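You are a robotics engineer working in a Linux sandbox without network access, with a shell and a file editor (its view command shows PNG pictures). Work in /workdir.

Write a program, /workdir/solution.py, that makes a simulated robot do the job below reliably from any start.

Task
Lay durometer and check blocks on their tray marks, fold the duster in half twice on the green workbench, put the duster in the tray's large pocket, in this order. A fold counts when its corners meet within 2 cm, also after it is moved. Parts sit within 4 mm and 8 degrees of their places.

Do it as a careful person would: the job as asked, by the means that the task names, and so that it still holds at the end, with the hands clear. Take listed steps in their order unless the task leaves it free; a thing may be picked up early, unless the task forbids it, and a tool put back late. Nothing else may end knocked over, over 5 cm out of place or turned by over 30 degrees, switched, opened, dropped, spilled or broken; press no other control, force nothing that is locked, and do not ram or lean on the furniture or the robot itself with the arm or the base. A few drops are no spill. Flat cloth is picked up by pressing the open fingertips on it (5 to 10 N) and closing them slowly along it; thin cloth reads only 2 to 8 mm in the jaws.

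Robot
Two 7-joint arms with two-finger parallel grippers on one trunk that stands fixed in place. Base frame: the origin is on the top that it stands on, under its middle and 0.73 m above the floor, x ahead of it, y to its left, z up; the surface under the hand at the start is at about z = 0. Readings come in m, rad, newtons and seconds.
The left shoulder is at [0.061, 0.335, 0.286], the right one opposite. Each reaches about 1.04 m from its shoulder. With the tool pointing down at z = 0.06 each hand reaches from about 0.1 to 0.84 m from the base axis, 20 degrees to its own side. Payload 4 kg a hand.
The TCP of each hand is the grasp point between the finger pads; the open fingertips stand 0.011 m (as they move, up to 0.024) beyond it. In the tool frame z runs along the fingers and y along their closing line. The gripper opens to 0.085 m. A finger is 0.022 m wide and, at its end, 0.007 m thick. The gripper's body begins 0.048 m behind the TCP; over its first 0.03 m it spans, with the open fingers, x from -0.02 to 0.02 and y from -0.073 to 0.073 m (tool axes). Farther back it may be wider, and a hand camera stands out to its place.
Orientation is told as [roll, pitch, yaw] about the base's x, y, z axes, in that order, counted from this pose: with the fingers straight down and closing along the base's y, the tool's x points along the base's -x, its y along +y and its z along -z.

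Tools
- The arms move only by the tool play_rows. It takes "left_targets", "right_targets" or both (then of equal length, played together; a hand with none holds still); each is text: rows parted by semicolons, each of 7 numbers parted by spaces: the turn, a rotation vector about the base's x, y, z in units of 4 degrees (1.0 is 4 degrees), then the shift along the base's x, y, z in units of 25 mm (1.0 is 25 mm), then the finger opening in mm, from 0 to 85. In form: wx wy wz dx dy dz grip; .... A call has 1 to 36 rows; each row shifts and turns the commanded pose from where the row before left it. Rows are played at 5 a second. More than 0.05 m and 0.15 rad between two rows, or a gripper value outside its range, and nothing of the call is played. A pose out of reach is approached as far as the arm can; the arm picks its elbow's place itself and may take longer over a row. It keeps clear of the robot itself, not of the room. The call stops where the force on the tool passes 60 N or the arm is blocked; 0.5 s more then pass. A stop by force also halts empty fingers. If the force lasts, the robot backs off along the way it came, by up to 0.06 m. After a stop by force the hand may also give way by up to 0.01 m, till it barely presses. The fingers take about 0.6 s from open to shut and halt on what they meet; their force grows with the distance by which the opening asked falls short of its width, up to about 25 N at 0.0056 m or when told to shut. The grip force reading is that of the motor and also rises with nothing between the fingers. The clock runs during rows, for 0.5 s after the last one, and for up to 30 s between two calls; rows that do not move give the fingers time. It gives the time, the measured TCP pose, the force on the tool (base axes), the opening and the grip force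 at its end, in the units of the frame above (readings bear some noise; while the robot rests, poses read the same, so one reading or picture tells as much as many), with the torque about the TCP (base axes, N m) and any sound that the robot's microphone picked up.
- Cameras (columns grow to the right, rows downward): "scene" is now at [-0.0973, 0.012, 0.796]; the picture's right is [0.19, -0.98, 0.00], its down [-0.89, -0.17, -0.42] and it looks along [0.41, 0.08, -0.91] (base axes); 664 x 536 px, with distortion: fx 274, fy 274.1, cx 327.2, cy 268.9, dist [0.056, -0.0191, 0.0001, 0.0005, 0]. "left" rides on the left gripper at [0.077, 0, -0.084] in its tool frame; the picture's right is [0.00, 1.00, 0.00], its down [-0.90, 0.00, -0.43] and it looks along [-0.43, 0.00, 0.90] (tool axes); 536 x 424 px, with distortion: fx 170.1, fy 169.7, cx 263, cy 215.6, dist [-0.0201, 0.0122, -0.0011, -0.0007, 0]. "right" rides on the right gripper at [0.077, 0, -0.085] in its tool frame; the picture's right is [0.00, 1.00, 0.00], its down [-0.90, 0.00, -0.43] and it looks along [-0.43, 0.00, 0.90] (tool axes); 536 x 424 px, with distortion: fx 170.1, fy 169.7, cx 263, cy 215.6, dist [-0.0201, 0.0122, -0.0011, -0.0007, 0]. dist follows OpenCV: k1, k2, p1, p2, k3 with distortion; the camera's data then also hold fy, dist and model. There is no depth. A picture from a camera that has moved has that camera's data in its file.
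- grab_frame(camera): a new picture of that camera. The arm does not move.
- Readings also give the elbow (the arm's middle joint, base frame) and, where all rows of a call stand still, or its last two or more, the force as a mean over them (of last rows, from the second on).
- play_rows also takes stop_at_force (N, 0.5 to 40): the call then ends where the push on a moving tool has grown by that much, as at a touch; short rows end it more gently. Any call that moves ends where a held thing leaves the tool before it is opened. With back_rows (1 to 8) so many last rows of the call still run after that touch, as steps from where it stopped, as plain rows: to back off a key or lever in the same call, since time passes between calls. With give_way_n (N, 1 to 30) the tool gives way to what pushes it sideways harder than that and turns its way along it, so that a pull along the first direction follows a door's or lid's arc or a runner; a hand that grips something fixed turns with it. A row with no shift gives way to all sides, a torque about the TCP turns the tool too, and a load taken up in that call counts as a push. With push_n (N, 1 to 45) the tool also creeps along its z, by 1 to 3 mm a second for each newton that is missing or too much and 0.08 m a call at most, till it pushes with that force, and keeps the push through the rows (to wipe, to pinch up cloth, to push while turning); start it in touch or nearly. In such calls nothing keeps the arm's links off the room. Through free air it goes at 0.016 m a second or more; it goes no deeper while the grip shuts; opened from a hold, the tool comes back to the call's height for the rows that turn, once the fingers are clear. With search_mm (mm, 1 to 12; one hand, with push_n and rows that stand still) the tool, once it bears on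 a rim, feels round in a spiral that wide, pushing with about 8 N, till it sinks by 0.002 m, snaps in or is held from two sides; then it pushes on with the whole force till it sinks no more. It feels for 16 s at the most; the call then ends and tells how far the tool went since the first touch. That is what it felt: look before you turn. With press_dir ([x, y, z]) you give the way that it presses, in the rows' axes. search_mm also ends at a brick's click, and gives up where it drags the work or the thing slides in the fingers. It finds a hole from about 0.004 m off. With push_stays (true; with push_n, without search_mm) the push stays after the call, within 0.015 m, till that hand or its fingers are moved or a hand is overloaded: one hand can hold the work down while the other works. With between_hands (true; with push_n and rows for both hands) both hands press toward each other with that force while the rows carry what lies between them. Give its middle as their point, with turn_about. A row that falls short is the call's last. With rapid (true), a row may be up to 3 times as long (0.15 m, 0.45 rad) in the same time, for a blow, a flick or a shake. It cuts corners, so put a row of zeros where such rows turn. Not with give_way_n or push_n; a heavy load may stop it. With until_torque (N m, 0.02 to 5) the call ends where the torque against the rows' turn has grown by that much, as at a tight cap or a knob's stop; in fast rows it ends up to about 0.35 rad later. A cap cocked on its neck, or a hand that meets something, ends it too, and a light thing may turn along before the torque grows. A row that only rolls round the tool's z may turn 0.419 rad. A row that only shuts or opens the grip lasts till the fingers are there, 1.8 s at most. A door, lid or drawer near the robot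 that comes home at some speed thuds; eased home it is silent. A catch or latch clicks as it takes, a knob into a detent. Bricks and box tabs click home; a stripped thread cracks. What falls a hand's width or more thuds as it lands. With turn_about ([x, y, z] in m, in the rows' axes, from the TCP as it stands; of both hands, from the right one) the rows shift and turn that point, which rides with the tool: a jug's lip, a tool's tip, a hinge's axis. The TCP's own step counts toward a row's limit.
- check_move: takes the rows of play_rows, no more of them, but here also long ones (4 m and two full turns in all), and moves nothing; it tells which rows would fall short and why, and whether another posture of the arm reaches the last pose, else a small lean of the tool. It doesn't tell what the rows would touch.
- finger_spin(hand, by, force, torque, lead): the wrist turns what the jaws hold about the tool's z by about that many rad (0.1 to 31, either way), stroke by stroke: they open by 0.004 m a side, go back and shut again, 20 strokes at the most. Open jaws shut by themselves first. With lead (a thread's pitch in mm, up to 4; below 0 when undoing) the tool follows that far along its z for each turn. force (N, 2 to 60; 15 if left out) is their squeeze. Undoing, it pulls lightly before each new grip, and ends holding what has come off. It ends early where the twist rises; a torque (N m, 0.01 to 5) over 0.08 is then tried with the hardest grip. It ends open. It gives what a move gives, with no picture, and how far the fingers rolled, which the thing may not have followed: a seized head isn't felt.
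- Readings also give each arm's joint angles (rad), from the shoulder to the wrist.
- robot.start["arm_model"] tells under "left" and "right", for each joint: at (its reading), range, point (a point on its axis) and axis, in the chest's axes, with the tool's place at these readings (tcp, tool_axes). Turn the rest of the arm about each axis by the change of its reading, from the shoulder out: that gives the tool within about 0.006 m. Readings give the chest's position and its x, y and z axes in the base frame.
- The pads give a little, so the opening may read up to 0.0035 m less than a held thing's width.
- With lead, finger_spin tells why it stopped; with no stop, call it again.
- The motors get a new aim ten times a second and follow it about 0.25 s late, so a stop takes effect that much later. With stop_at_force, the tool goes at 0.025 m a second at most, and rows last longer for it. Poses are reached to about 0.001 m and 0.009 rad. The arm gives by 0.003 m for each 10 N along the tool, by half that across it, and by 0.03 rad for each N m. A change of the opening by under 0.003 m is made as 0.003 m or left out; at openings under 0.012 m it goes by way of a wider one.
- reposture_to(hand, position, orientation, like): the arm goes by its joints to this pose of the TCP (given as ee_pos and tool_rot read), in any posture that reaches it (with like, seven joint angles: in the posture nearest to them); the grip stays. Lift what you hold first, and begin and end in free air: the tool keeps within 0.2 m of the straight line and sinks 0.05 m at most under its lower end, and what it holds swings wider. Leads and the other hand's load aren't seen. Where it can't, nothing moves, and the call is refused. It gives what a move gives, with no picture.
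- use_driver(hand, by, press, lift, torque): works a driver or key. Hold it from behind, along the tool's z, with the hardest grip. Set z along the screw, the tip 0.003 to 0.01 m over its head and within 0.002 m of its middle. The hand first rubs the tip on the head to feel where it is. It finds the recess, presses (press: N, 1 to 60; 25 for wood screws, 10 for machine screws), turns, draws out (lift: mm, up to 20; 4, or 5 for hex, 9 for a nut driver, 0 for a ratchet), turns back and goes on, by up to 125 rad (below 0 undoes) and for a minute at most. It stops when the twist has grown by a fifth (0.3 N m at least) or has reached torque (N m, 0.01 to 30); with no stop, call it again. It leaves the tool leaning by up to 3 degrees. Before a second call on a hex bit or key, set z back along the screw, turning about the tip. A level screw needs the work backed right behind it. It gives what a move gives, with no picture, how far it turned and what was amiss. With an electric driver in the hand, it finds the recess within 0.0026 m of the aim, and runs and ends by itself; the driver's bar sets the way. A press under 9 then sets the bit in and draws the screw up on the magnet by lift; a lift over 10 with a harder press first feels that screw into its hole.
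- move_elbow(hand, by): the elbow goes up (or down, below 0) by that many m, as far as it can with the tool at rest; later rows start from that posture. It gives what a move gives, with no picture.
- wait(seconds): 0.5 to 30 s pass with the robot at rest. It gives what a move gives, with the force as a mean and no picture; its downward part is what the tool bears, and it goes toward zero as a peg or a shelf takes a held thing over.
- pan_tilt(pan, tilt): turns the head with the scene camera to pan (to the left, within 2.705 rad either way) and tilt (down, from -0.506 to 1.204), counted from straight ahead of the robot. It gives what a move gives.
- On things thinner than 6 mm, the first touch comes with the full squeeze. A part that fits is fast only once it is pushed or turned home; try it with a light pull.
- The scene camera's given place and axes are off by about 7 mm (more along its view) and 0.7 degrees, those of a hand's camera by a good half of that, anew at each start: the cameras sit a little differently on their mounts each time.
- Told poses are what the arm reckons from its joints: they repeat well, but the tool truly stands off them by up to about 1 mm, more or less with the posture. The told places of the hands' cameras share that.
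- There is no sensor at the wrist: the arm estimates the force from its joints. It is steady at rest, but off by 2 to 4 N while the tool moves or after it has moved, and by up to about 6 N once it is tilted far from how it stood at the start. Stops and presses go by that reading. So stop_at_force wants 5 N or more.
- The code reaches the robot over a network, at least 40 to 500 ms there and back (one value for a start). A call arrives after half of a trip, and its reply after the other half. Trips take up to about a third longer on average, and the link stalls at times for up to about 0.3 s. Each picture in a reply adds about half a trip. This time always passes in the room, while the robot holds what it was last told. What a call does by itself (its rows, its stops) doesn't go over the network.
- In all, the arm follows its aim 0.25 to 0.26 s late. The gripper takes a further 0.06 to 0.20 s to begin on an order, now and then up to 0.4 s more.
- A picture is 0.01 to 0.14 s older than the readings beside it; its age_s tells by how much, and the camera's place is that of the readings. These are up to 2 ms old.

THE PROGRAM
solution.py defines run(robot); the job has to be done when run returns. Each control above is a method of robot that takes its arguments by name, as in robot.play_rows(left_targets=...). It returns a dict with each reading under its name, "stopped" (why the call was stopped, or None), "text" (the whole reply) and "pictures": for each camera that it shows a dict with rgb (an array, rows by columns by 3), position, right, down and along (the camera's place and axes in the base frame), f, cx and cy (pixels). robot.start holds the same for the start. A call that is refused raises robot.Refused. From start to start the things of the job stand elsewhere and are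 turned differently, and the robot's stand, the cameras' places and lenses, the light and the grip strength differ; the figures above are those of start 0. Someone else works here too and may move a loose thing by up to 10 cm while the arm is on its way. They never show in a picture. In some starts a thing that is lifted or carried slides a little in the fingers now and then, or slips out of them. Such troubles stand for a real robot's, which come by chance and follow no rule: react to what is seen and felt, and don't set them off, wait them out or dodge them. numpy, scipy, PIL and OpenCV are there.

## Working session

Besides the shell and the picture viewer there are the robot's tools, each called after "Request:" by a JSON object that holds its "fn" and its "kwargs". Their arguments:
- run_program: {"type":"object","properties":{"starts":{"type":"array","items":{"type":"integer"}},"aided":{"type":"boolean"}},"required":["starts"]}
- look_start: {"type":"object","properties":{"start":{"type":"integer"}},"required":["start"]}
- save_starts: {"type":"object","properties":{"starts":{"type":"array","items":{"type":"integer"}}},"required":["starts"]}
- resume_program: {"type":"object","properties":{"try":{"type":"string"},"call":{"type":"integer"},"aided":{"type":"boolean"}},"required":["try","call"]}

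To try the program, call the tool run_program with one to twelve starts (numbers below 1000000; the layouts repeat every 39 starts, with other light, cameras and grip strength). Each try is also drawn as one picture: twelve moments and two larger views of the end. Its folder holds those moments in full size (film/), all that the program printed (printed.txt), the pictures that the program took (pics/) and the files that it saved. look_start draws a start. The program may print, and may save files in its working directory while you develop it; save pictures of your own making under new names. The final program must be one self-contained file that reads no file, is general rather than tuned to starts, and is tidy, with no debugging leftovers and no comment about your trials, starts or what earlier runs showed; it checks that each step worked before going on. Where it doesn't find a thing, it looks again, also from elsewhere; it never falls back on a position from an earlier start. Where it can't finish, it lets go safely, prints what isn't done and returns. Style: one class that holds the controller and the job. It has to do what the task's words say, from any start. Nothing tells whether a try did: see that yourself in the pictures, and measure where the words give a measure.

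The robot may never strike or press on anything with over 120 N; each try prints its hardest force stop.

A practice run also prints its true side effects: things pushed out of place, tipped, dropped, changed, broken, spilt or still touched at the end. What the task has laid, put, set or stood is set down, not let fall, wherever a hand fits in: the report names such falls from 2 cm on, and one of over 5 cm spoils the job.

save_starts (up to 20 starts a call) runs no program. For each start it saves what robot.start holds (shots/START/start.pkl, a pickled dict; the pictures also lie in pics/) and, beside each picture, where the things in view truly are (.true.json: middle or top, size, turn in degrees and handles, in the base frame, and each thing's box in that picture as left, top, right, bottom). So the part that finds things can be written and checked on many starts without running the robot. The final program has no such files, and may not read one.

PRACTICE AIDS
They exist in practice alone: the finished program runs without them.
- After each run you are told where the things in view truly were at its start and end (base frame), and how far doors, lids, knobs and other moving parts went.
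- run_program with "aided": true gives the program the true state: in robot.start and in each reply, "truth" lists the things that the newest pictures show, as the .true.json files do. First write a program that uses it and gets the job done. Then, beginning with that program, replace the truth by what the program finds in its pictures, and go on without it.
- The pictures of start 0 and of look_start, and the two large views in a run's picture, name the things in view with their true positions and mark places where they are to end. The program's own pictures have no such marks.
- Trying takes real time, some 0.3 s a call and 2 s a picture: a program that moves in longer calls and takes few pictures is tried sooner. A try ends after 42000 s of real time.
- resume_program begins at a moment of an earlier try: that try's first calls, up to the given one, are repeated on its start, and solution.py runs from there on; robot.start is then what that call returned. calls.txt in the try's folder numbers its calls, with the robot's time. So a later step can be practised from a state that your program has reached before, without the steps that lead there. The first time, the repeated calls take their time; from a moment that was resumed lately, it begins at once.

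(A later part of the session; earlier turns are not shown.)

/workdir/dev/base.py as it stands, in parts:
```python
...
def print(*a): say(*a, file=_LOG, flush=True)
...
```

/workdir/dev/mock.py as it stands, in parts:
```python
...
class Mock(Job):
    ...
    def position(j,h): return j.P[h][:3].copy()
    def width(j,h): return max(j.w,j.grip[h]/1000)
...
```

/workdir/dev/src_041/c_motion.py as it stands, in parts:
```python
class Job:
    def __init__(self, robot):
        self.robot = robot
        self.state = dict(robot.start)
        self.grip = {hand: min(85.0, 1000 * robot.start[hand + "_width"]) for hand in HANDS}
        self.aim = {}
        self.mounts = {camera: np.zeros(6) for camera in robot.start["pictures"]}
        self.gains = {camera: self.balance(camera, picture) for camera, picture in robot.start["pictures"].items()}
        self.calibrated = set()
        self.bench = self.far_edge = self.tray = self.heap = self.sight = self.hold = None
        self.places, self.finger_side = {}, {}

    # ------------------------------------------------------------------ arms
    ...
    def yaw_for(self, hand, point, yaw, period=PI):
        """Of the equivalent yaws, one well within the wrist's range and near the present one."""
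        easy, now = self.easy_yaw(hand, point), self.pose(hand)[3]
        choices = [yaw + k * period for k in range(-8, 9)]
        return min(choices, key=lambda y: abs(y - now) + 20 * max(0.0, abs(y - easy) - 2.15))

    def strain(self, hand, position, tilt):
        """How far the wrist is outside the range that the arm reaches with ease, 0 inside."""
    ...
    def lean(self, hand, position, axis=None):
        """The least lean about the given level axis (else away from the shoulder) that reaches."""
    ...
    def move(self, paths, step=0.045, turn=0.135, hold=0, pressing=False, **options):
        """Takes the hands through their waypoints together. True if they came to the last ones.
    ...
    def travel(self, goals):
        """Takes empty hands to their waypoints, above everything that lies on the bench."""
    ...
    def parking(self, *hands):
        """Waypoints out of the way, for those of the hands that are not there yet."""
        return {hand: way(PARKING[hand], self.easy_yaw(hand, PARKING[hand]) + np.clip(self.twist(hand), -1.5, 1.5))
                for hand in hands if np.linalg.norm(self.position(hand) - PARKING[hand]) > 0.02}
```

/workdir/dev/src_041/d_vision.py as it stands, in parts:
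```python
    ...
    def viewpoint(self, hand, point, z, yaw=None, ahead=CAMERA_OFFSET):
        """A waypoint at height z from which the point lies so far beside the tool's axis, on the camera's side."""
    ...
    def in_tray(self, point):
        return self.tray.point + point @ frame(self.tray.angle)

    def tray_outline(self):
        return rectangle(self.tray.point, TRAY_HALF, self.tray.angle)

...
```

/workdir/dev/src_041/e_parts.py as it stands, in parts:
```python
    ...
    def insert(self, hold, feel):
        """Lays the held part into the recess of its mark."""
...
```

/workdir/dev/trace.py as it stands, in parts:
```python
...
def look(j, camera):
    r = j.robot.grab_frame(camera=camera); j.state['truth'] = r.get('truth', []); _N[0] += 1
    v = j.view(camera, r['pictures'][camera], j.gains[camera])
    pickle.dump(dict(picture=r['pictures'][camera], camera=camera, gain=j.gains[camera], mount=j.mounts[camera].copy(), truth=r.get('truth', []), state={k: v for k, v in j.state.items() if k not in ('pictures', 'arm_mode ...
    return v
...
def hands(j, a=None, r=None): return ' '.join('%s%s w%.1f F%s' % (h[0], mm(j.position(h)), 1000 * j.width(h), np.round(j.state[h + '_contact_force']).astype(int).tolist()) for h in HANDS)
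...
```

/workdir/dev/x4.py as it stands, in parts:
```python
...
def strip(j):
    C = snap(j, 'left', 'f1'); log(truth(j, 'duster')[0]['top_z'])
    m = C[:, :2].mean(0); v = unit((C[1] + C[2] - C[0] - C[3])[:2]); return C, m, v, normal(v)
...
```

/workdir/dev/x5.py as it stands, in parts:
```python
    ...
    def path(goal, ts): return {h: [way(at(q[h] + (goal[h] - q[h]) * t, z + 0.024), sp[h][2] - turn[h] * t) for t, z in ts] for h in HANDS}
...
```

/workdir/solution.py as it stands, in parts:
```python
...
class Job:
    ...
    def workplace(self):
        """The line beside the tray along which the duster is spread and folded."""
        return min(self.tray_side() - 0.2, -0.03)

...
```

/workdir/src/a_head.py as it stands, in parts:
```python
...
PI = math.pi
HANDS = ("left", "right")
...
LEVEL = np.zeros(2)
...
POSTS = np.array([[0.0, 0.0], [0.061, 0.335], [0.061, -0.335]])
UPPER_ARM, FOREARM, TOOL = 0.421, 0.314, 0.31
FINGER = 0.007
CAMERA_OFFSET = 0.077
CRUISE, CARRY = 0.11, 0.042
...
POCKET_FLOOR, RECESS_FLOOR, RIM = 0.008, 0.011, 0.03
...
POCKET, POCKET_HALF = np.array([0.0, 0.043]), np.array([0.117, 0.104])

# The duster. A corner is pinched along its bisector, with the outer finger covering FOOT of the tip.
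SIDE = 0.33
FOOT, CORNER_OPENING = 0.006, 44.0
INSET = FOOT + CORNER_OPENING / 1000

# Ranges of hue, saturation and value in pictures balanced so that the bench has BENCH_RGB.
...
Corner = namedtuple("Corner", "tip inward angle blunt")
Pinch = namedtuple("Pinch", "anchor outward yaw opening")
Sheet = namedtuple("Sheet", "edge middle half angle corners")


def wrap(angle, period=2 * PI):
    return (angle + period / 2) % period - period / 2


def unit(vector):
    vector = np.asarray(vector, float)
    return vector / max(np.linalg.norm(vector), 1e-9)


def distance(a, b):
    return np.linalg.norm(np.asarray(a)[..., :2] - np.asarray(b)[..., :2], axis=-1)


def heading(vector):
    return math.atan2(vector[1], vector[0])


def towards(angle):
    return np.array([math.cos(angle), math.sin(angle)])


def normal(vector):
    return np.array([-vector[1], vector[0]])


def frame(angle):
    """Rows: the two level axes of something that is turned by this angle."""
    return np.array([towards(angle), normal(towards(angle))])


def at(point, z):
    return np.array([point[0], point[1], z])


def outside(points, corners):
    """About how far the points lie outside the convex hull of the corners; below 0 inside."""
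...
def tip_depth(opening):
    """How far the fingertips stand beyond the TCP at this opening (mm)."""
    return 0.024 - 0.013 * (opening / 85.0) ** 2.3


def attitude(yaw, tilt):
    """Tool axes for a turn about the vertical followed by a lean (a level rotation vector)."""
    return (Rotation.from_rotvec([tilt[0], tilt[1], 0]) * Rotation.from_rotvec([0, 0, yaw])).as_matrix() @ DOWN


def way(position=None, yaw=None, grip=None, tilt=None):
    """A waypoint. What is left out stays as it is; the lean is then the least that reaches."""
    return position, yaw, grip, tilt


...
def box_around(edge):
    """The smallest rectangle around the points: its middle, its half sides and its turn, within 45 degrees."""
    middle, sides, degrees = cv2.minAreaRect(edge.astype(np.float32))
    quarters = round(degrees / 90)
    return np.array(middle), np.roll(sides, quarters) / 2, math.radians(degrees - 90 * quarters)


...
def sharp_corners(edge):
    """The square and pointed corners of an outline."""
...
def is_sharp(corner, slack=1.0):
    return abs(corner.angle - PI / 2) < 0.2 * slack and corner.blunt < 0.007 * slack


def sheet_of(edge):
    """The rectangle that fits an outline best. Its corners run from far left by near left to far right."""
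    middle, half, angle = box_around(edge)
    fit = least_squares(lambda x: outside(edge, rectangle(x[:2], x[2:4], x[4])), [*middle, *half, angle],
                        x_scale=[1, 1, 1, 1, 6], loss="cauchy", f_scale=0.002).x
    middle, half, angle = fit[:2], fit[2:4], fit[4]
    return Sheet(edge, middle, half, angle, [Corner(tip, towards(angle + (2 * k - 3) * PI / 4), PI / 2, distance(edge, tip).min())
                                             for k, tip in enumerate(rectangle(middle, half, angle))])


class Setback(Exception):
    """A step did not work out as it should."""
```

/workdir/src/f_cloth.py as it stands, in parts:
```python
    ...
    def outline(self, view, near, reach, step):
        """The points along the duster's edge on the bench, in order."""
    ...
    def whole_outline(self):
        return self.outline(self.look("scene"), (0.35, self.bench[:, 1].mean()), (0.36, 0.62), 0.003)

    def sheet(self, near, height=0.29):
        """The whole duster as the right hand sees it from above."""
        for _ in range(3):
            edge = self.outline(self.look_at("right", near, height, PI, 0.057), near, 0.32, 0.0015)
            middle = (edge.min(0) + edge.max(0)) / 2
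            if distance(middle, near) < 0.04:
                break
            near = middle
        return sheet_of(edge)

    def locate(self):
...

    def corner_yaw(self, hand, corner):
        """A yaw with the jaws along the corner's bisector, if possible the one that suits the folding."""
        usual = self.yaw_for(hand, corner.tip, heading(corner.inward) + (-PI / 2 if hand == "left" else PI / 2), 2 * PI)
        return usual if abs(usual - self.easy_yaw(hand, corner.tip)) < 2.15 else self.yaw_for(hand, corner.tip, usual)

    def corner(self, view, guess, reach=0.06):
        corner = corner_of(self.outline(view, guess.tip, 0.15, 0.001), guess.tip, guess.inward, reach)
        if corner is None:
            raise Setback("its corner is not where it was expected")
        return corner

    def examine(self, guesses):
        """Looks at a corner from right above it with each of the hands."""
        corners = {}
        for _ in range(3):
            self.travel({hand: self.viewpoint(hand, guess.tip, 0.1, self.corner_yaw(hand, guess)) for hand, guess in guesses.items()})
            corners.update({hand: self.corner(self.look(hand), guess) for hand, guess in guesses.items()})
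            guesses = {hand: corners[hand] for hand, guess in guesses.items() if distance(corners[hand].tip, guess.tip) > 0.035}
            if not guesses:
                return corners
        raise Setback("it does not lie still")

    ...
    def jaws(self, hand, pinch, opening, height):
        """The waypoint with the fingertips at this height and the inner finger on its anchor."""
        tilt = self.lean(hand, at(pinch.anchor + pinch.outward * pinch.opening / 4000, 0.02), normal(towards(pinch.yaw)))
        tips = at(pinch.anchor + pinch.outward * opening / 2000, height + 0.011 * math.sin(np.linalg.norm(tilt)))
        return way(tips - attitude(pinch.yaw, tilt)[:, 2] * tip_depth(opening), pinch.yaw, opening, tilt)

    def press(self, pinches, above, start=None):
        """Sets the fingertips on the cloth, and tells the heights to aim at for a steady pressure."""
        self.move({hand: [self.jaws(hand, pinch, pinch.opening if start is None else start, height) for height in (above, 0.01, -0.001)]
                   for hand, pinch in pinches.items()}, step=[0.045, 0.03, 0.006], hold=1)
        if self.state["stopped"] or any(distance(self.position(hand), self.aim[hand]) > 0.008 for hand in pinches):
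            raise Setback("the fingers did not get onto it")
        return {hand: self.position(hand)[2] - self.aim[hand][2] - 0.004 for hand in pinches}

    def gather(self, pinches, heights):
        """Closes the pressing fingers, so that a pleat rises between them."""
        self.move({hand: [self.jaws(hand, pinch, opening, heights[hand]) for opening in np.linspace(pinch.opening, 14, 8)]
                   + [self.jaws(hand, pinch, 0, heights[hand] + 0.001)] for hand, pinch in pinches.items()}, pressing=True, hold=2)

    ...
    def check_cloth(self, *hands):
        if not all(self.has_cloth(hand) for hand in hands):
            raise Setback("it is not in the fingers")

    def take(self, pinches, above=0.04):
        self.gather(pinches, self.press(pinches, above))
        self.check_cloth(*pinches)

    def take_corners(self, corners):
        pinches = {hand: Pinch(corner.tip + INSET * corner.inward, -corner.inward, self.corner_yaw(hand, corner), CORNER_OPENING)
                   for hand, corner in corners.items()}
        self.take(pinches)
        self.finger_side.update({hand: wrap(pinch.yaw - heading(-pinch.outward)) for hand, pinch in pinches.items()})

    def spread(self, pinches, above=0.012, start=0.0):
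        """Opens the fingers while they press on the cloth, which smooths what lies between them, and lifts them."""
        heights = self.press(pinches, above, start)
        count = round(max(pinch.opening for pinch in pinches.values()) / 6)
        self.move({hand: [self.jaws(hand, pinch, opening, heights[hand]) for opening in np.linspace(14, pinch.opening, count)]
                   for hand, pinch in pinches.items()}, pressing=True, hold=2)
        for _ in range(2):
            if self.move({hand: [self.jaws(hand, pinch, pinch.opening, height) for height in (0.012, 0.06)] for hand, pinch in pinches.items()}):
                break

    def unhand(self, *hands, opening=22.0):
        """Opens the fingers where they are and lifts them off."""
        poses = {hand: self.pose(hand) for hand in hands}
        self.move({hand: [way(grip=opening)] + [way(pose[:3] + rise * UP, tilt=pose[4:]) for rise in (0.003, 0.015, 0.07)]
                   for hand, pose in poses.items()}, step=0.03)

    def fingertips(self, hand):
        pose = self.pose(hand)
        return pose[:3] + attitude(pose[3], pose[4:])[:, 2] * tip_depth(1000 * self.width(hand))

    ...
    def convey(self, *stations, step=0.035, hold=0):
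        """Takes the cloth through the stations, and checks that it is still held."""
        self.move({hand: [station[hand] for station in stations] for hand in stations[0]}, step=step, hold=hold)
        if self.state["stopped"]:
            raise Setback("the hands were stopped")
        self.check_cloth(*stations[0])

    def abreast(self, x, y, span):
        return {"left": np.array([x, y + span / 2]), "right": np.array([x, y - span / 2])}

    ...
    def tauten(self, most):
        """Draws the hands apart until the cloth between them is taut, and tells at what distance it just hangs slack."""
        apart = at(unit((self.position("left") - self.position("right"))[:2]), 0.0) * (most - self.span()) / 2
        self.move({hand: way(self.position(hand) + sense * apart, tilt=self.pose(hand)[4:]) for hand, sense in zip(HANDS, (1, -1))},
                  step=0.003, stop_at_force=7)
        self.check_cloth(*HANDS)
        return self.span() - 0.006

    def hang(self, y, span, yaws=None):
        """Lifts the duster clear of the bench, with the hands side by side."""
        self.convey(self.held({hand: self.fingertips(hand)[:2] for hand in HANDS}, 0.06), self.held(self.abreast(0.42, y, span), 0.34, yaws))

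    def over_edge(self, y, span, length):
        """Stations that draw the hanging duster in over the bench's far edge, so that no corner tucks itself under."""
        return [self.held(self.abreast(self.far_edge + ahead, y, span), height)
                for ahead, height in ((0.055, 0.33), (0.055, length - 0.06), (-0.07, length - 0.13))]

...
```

View /workdir/v/a.png

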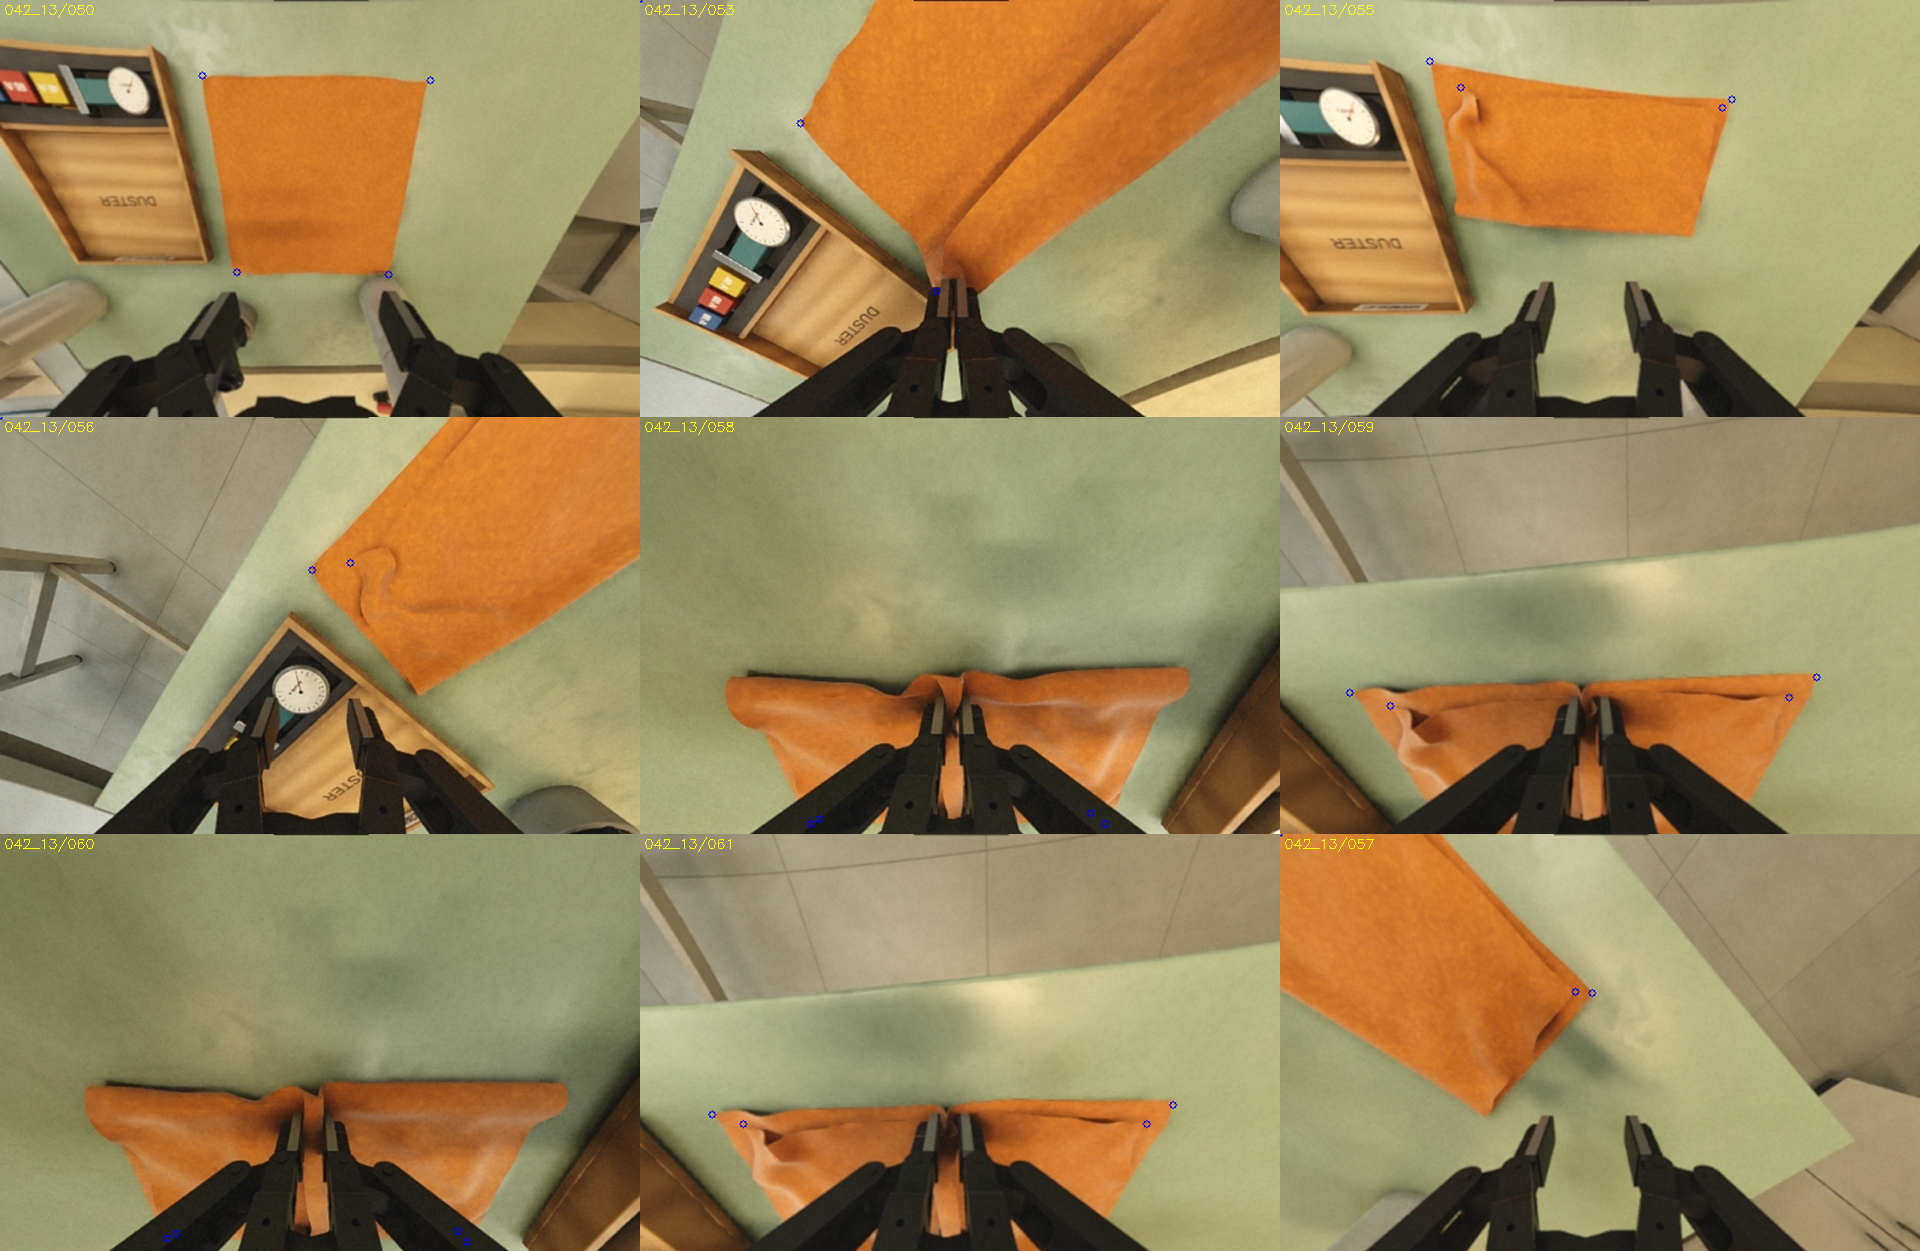

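```bash
cd /workdir; cp -r src dev/src_042
python3 - <<'E'
import re
p='/workdir/src/a_head.py'; s=open(p).read()
s=s.replace('''# The duster. A corner is pinched along its bisector, with the outer finger covering FOOT of the tip.
SIDE = 0.33
FOOT, CORNER_OPENING = 0.006, 44.0
INSET = FOOT + CORNER_OPENING / 1000
''','''# The duster. It is held by a pleat, which the jaws gather from this opening (mm). For spreading, the
# pleat lies DEPTH inside an edge; for folding, the outer finger stands on the edge and covers FOOT of it.
SIDE = 0.33
PLEAT = 59.0
DEPTH, MARGIN = 0.066, 0.055
FOOT, HEM_MARGIN = 0.005, 0.014
''')
s=s.replace('''Sheet = namedtuple("Sheet", "edge middle half angle corners")
''','''Side = namedtuple("Side", "ends along inward whole")
Box = namedtuple("Box", "middle half angle")
''')
s=s.replace('''    return np.array(middle), np.roll(sides, quarters) / 2, math.radians(degrees - 90 * quarters)''','''    return Box(np.array(middle), np.roll(sides, quarters) / 2, math.radians(degrees - 90 * quarters))''')
a=s.index('def sheet_of(edge):'); b=s.index('class Setback')
s=s[:a]+'''def side_between(first, second, inward, whole):
    """A side of the duster, with its ends given to the hands and its direction from the left hand to the right."""
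    left, right = (first, second) if first[1] > second[1] else (second, first)
    along = unit(right - left)
    return Side({"left": left, "right": right}, along, normal(along) * np.sign(normal(along) @ inward), whole)


def trailing_sides(edge):
    """The sides of the duster that start at a pointed corner in the far half of its outline, with their straight lengths."""
    corners, sides = [corner for corner in sharp_corners(edge) if corner.tip[0] > edge[:, 0].mean()], []
    steps = np.arange(0.01, SIDE, 0.01)
    for corner in corners:
        for sense in (1, -1):
            flank = towards(heading(corner.inward) + sense * corner.angle / 2)
            gaps = distance((corner.tip + steps[:, None] * flank)[:, None], edge).min(1)
            length = steps[np.argmax(np.append(gaps[:-1] > 0.01 + 0.05 * steps[:-1], True))]
            ends = [other.tip for other in corners if 0.26 < distance(other.tip, corner.tip) < SIDE + 0.02
                    and unit(other.tip - corner.tip) @ flank > 0.93 and other.inward @ flank < -0.4]
            sides.append((side_between(corner.tip, ends[0] if ends else corner.tip + SIDE * flank, corner.inward, bool(ends)), length))
    return sides


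'''+s[b:]
s=s.replace("        self.places, self.finger_side = {}, {}\n","        self.places = {}\n")
open(p,'w').write(s)

p='/workdir/src/f_cloth.py'; s=open(p).read()
s=s.replace('''    def sheet(self, near, height=0.29):
        """The whole duster as the right hand sees it from above."""''','''    def sheet(self, near, height=0.29):
        """The duster's outline as the right hand sees it from above."""''').replace("        return sheet_of(edge)\n","        return edge\n")
a=s.index('    def corner_yaw('); b=s.index('    def corner(self')
s=s[:a]+s[b:]
s=s.replace('''    def examine(self, guesses):''','''    def examine(self, guesses, yaws):''').replace("self.corner_yaw(hand, guess)) for hand","yaws[hand]) for hand")
s=s.replace('''        """The waypoint with the fingertips at this height and the inner finger on its anchor."""
        tilt = self.lean(hand, at(pinch.anchor + pinch.outward * pinch.opening / 4000, 0.02), normal(towards(pinch.yaw)))
        tips = at(pinch.anchor + pinch.outward * opening / 2000, height + 0.011 * math.sin(np.linalg.norm(tilt)))
        return way(tips - attitude(pinch.yaw, tilt)[:, 2] * tip_depth(opening), pinch.yaw, opening, tilt)
''','''        """The waypoint with the fingertips at this height and the inner finger on its anchor. Open jaws stay level."""
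        tilt = self.lean(hand, at(pinch.anchor + pinch.outward * pinch.opening / 4000, 0.02), normal(towards(pinch.yaw)) if pinch.opening else None)
        axes = attitude(pinch.yaw, tilt)
        tips = at(pinch.anchor + pinch.outward * opening / 2000, height + np.abs(axes[2, :2]) @ FINGERTIP)
        return way(tips - axes[:, 2] * tip_depth(opening), pinch.yaw, opening, tilt)
''')
a=s.index('    def take_corners('); b=s.index('    def spread(')
s=s[:a]+s[b:]
s=s.replace("step=0.003, stop_at_force=7)","step=0.0025, stop_at_force=6)")
open(p,'w').write(s)
p='/workdir/src/a_head.py'; s=open(p).read()
s=s.replace("FINGER = 0.007\n","FINGERTIP = np.array([0.011, 0.007])\n")
open(p,'w').write(s)
E
grep -n "FINGER\b" src/*.py
cat > src/g_unfold.py <<'E'

    # ------------------------------------------------------------- unfolding

    def tray_side(self):
        return self.tray_outline()[:, 1].min()

    def workplace(self):
        """The line beside the tray along which the duster is spread and folded."""
        return min(self.tray_side() - 0.205, -0.03)

    def trail(self, edge, side):
        """The right hand lifts the heap by its edge and drags it out, so that a corner trails behind."""
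        inwards = np.array([unit(edge.mean(0) - point) for point in edge])
        spots = edge + 0.035 * inwards
        costs = [-inward @ towards(side) + 100 * self.strain("right", at(spot, 0.02), LEVEL) + 10 * (distance(spot, POSTS[0]) < 0.16)
                 + 10 * (spot[0] > self.far_edge - 0.04 or outside(spot, self.tray_outline()) < 0.06) for spot, inward in zip(spots, inwards)]
        spot, inward = spots[np.argmin(costs)], inwards[np.argmin(costs)]
        pinch = Pinch(spot, LEVEL, self.yaw_for("right", spot, heading(inward) + PI / 2), 52.0)
        self.travel({"right": self.jaws("right", pinch, pinch.opening, 0.1), **self.parking("left")})
        self.take({"right": pinch}, 0.07)
        start = np.array([0.36, min(self.tray_side() + 0.02, 0.12)])
        end = np.array([0.36, max(start[1] - 0.5, -0.42)])
        yaw = {"right": self.yaw_for("right", start, PI, 2 * PI)}
        self.convey(self.held({"right": spot}, 0.12), self.held({"right": start}, 0.46, yaw), hold=3)
        self.convey(self.held({"right": (start + end) / 2}, 0.25), self.held({"right": end}, 0.03))

    def drape(self):
        """The left hand takes the trailing end too, and both lay the duster out so that a corner trails flat."""
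        edge, held = self.whole_outline(), self.fingertips("right")[:2]
        tip = edge[distance(edge, held).argmax()]
        if distance(tip, held) < 0.195:
            raise Setback("it does not draw out")
        self.travel({"left": self.viewpoint("left", tip, 0.12, self.yaw_for("left", tip, PI, 2 * PI))})
        edge = self.outline(self.look("left"), tip, 0.15, 0.001)
        tip = edge[distance(edge, held).argmax()]
        spot = edge[np.abs(distance(edge, tip) - DEPTH) < 0.004].mean(0)
        self.take({"left": Pinch(spot, LEVEL, self.yaw_for("left", spot, heading(spot - tip) + ROPE_TURN), 52.0)}, 0.06)
        y = min(self.tray_side() - 0.22, -0.08)
        self.hang(y, max(self.span(), 0.15), {hand: self.yaw_for(hand, (0.42, y), PI, 2 * PI) for hand in HANDS})
        return self.lay_down(y, self.tauten(0.42) - 0.004, 0.25)

    def lay_down(self, y, span, length):
        """Draws the hanging duster in over the far edge and lets go of it. Gives its outline."""
        near = min(self.far_edge - length - 0.06, 0.27)
        self.convey(*self.over_edge(y, span, length), self.held(self.abreast(near, y, span), 0.015))
        self.unhand(*HANDS, opening=40.0)
        return self.sheet(np.array([near + 0.13, y]))

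    def side_yaws(self, side):
        """Yaws with the jaws across the side and the cameras between the hands."""
        return {hand: self.yaw_for(hand, side.ends[hand], heading(side.along) + turn, 2 * PI) for hand, turn in zip(HANDS, (PI, 0.0))}

    def side_spots(self, side, margin, depth):
        return {hand: side.ends[hand] + sense * margin * side.along + depth * side.inward for hand, sense in zip(HANDS, (1, -1))}

    def hang_by(self, side, pinches):
        """Takes the duster by two pleats along a side and hangs it up. Gives the distance between the hands."""
        self.take(pinches, 0.05)
        span = min(self.span(), SIDE - 2 * HEM_MARGIN) - 0.003
        self.hang(self.workplace(), span, {hand: pinch.yaw - wrap(heading(side.along) + PI / 2) for hand, pinch in pinches.items()})
        return span

    def best_side(self, edge):
        """The side by which the duster is best taken next, if any shows."""
        options = []
        for side, length in trailing_sides(edge):
            spots = self.side_spots(side, MARGIN, DEPTH)
            cost = sum(10 * self.strain(hand, at(spot, 0.02), LEVEL) + (spot[0] > self.far_edge - 0.035) + (distance(spot, POSTS[0]) < 0.17)
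                       + (cv2.pointPolygonTest(edge.astype(np.float32), tuple(spot), True) < 0.012) for hand, spot in spots.items())
            options.append((cost - length - 0.3 * side.whole, side))
        cost, side = min(options, key=lambda option: option[0], default=(0.0, None))
        return side if cost < 0 else None

    def turn_over(self, side):
        """Takes the duster well inside one side, which spares its corners, and lays it out anew."""
        yaws, spots = self.side_yaws(side), self.side_spots(side, min(MARGIN, distance(*side.ends.values()) / 2 - 0.105), DEPTH)
        pinches = {hand: Pinch(spots[hand], LEVEL, yaws[hand], PLEAT) for hand in HANDS}
        self.travel({hand: self.jaws(hand, pinch, PLEAT, 0.08) for hand, pinch in pinches.items()})
        return self.lay_down(self.workplace(), self.hang_by(side, pinches), SIDE - DEPTH - 0.01)

    def wipe(self, hand, tip, inward):
        """Unrolls a turned-up corner: one hand strokes it outwards while the other holds the duster down."""
        other = HANDS[hand == "left"]
        spots = {hand: tip + 0.12 * inward, other: tip + 0.27 * inward}
        pinches = {each: Pinch(spot, LEVEL, self.yaw_for(each, spot, heading(inward) + PI / 2), 0.0) for each, spot in spots.items()}
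        self.travel({each: self.jaws(each, pinch, 0.0, 0.07) for each, pinch in pinches.items()})
        heights = self.press(pinches, 0.04)
        stroke = [self.jaws(hand, pinches[hand]._replace(anchor=tip + inside * inward), 0.0, heights[hand] + lift)
                  for inside, lift in ((0.12, WIPE), (0.09, WIPE), (0.06, WIPE), (0.03, WIPE), (0.0, WIPE), (-0.01, 0.05))]
        self.move({hand: stroke, other: [self.jaws(other, pinches[other], 0.0, heights[other] - 0.002)]}, step=0.015, pressing=True)
        self.move({other: self.jaws(other, pinches[other], 0.0, 0.06)}, step=0.03)
E
cat > src/h_fold.py <<'E'

    # --------------------------------------------------------------- folding

    def corner_guesses(self, side):
        return {hand: Corner(side.ends[hand], unit(side.inward + sense * side.along), PI / 2, 0.0) for hand, sense in zip(HANDS, (1, -1))}

    def hem(self, corners):
        return side_between(corners["left"].tip, corners["right"].tip, corners["left"].inward + corners["right"].inward, True)

    def hem_pinches(self, side, depth, outward):
        yaws, spots = self.side_yaws(side), self.side_spots(side, HEM_MARGIN, depth)
        return {hand: Pinch(spots[hand], outward, yaws[hand], HEM) for hand in HANDS}

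    def lower_side(self, guess):
        """The duster's free side as the hands that hold it see it, if that lies flat with both corners pointed."""
        corners = {hand: self.corner(self.look(hand), corner) for hand, corner in self.corner_guesses(guess).items()}
        side = self.hem(corners)
        flat = all(is_sharp(corner, 1.4) for corner in corners.values()) and abs(distance(*side.ends.values()) - SIDE) < 0.016
        return side if flat else None

    def fold_once(self, side):
        """Hangs the duster up by the ends of its far side, lays its lower half down and brings the held ends onto the free ones.

        Gives the side along which the corners meet, or nothing if the lower corners did not lie flat.
        """
        side = self.hem(self.examine(self.corner_guesses(side), self.side_yaws(side)))
        span = self.hang_by(side, self.hem_pinches(side, FOOT + HEM / 1000, -side.inward))
        y, far, length = self.workplace(), 0.46, SIDE - FOOT - HEM / 1000
        self.convey(*self.over_edge(y, span, length + 0.015), self.held(self.abreast(far - length + 0.07, y, span), 0.125),
                    self.held(self.abreast(far - length + 0.09, y, span), 0.11), hold=1)
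        lower = self.lower_side(side_between(*self.abreast(far, y, SIDE).values(), (-1.0, 0.0), True))
        if lower is None:
            return self.lay_back(y, span)
        margin = max(HEM_MARGIN, (distance(*lower.ends.values()) - span) / 2)
        self.convey(*(self.held(self.side_spots(lower, margin, short), height, self.side_yaws(lower))
                      for short, height in ((0.14, 0.108), (0.095, 0.098), (0.055, 0.065))), step=0.03, hold=1)
        lower = self.lower_side(lower) or lower
        self.convey(self.held(self.side_spots(lower, margin, 0.022), 0.03, self.side_yaws(lower)), step=0.03)
        self.spread(self.hem_pinches(lower, FOOT, UNPINCH * lower.inward))
        return lower

    def lay_back(self, y, span):
        """Lays the duster that the hands hold by its hem flat again, away from the robot."""
        far = min(self.far_edge - 0.025, 0.53)
        self.convey(*(self.held(self.abreast(x, y, span), height) for x, height in
                      ((0.22, 0.2), (far - 0.34, 0.3), (far - 0.31, 0.255), (far - 0.1, 0.04))))
        side = side_between(*self.abreast(far, y, span + 2 * HEM_MARGIN).values(), (-1.0, 0.0), True)
        self.spread(self.hem_pinches(side, FOOT + HEM / 1000, -side.inward))

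    def asymmetry(self, hand, strip):
        """By how much the folded strip is longer to the left of the hand than to its right."""
        local = (self.outline(self.look(hand), self.position(hand)[:2], 0.2, 0.001) - self.position(hand)[:2]) @ frame(strip.angle).T
        inwards = local[:, 0] * (1 if hand == "left" else -1)
        ends = local[(inwards > 0.0) & (inwards < 0.04), 1]
        return np.percentile(ends, 90) + np.percentile(ends, 10)

    def fold_again(self, strip):
        """Pinches the strip along its middle, lifts it so that it doubles and lays it down towards the tray."""
        along = towards(strip.angle)
        spots = {"left": strip.middle + along * (strip.half[0] - 0.14), "right": strip.middle + along * (strip.half[0] - 0.025)}
        pinches = {hand: Pinch(spots[hand], LEVEL, self.yaw_for(hand, spots[hand], strip.angle + turn, 2 * PI), PLEAT)
                   for hand, turn in zip(HANDS, (0.0, PI))}
        self.travel({hand: self.jaws(hand, pinch._replace(anchor=pinch.anchor + 0.06 * sense * normal(along)), pinch.opening, 0.08)
                     for (hand, pinch), sense in zip(pinches.items(), (1, -1))})
        for _ in range(3):
            heights = self.press(pinches, 0.05)
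            for hand in ("right", "left"):
                self.gather({hand: pinches[hand]}, heights)
            offsets = [self.asymmetry(hand, strip) for hand in HANDS]
            if all(0.003 < self.width(hand) < 0.014 for hand in HANDS) and np.abs(offsets).max() < 0.014:
                break
            self.spread(pinches)
        else:
            raise Setback("it was not pinched along its middle")
        spots["left"] = spots["left"] + 0.001 * along

        def station(shift, height):
            return self.held({hand: spot + shift * normal(along) for hand, spot in spots.items()}, height)

        self.convey(station(0.0, 0.05), station(-0.03, 0.12), station(-0.08, 0.17), step=0.03, hold=2)
        self.convey(station(-0.08, 0.15), station(-0.04, 0.12), station(0.09, 0.025), station(0.11, 0.008), step=0.025)
        self.unhand(*HANDS, opening=30.0)
        return strip.middle + 0.035 * normal(along)

    def stow(self, packet):
        """Takes the folded duster by its last crease and draws it over the tray's rim into the pocket."""
        across = normal(towards(packet.angle))
        crease = packet.middle + across * packet.half[1]
        pinch = Pinch(crease - 0.012 * across, LEVEL, self.yaw_for("left", crease, packet.angle + PI, 2 * PI), 44.0)
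        self.travel({"left": self.jaws("left", pinch, pinch.opening, 0.08), **self.parking("right")})
        self.move({"left": [self.jaws("left", pinch, opening, height) for opening, height in ((44.0, 0.04), (44.0, 0.004), (0.0, 0.004))]}, step=0.02, hold=2)
        self.check_cloth("left")
        pocket, rim_side = self.in_tray(POCKET), self.tray_side()
        yaw = {"left": self.yaw_for("left", pocket, PI, 2 * PI)}
        self.convey(self.held({"left": pinch.anchor + 0.01 * across}, 0.03), self.held({"left": (pocket[0], rim_side - 0.01)}, 0.07, yaw),
                    self.held({"left": pocket}, 0.06), self.held({"left": pocket + (0.0, 0.075)}, POCKET_FLOOR + 0.008), step=0.025)
        self.unhand("left", opening=30.0)
E
sed -n '/def spread(/,/def unhand/p' src/f_cloth.py; python3 - <<'E'
import pickle,glob,json,sys
sys.path.insert(0,'/workdir/dev')
from ds import start
for s in range(39):
    d,T=start(s)
    if s==0: print([ (t['name']) for t in (T if isinstance(T,list) else T['scene'])][:20])
    break
E
cat dev/ds.py
```

```text
    def spread(self, pinches, above=0.012, start=0.0):
        """Opens the fingers while they press on the cloth, which smooths what lies between them, and lifts them."""
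        heights = self.press(pinches, above, start)
        count = round(max(pinch.opening for pinch in pinches.values()) / 6)
        self.move({hand: [self.jaws(hand, pinch, opening, heights[hand]) for opening in np.linspace(14, pinch.opening, count)]
                   for hand, pinch in pinches.items()}, pressing=True, hold=2)
        for _ in range(2):
            if self.move({hand: [self.jaws(hand, pinch, pinch.opening, height) for height in (0.012, 0.06)] for hand, pinch in pinches.items()}):
                break

    def unhand(self, *hands, opening=22.0):
['dial durometer', 'check block', 'check block', 'check block', 'duster', 'green workbench', "tray's large pocket", 'wooden kit tray']
import sys,json,glob,pickle,numpy as np,cv2
sys.path.insert(0,'/workdir/dev')
def start(s):
    d=pickle.load(open('/workdir/shots/%d/start.pkl'%s,'rb'))
    T={c:json.load(open(glob.glob('/workdir/shots/%d/pics/*%s*.true.json'%(s,c))[0]))['things'] for c in d['pictures']}
    return d,T
```

```bash
cd /workdir; wc -l src/*.py dev/*.py
```

```text
   287 src/a_head.py
   159 src/c_motion.py
   264 src/d_vision.py
   294 src/e_parts.py
   153 src/f_cloth.py
    91 src/g_unfold.py
    97 src/h_fold.py
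   101 dev/base.py
    61 dev/cl.py
     6 dev/crop.py
     6 dev/ds.py
    29 dev/e1.py
    17 dev/e10.py
    15 dev/e11.py
    40 dev/e12.py
    27 dev/e2.py
    49 dev/e3.py
    15 dev/e4.py
    25 dev/e5.py
    31 dev/e6.py
    33 dev/e7.py
    49 dev/e8.py
    18 dev/e9.py
    15 dev/enh.py
    26 dev/fing.py
    18 dev/geo.py
    24 dev/hooks.py
     5 dev/jaw.py
    18 dev/lib.py
     8 dev/lv.py
    46 dev/mock.py
    18 dev/mont.py
    43 dev/p1.py
    20 dev/t.py
     9 dev/t2.py
     9 dev/t_edge.py
    17 dev/t_h2.py
    18 dev/t_heap.py
    26 dev/t_lab.py
    14 dev/t_over.py
     8 dev/t_sheet.py
    74 dev/trace.py
    16 dev/u1.py
    18 dev/u2.py
    13 dev/view.py
    25 dev/x1.py
    21 dev/x2.py
    50 dev/x3.py
   142 dev/x4.py
    81 dev/x5.py
    16 dev/zoom.py
  2665 total
```

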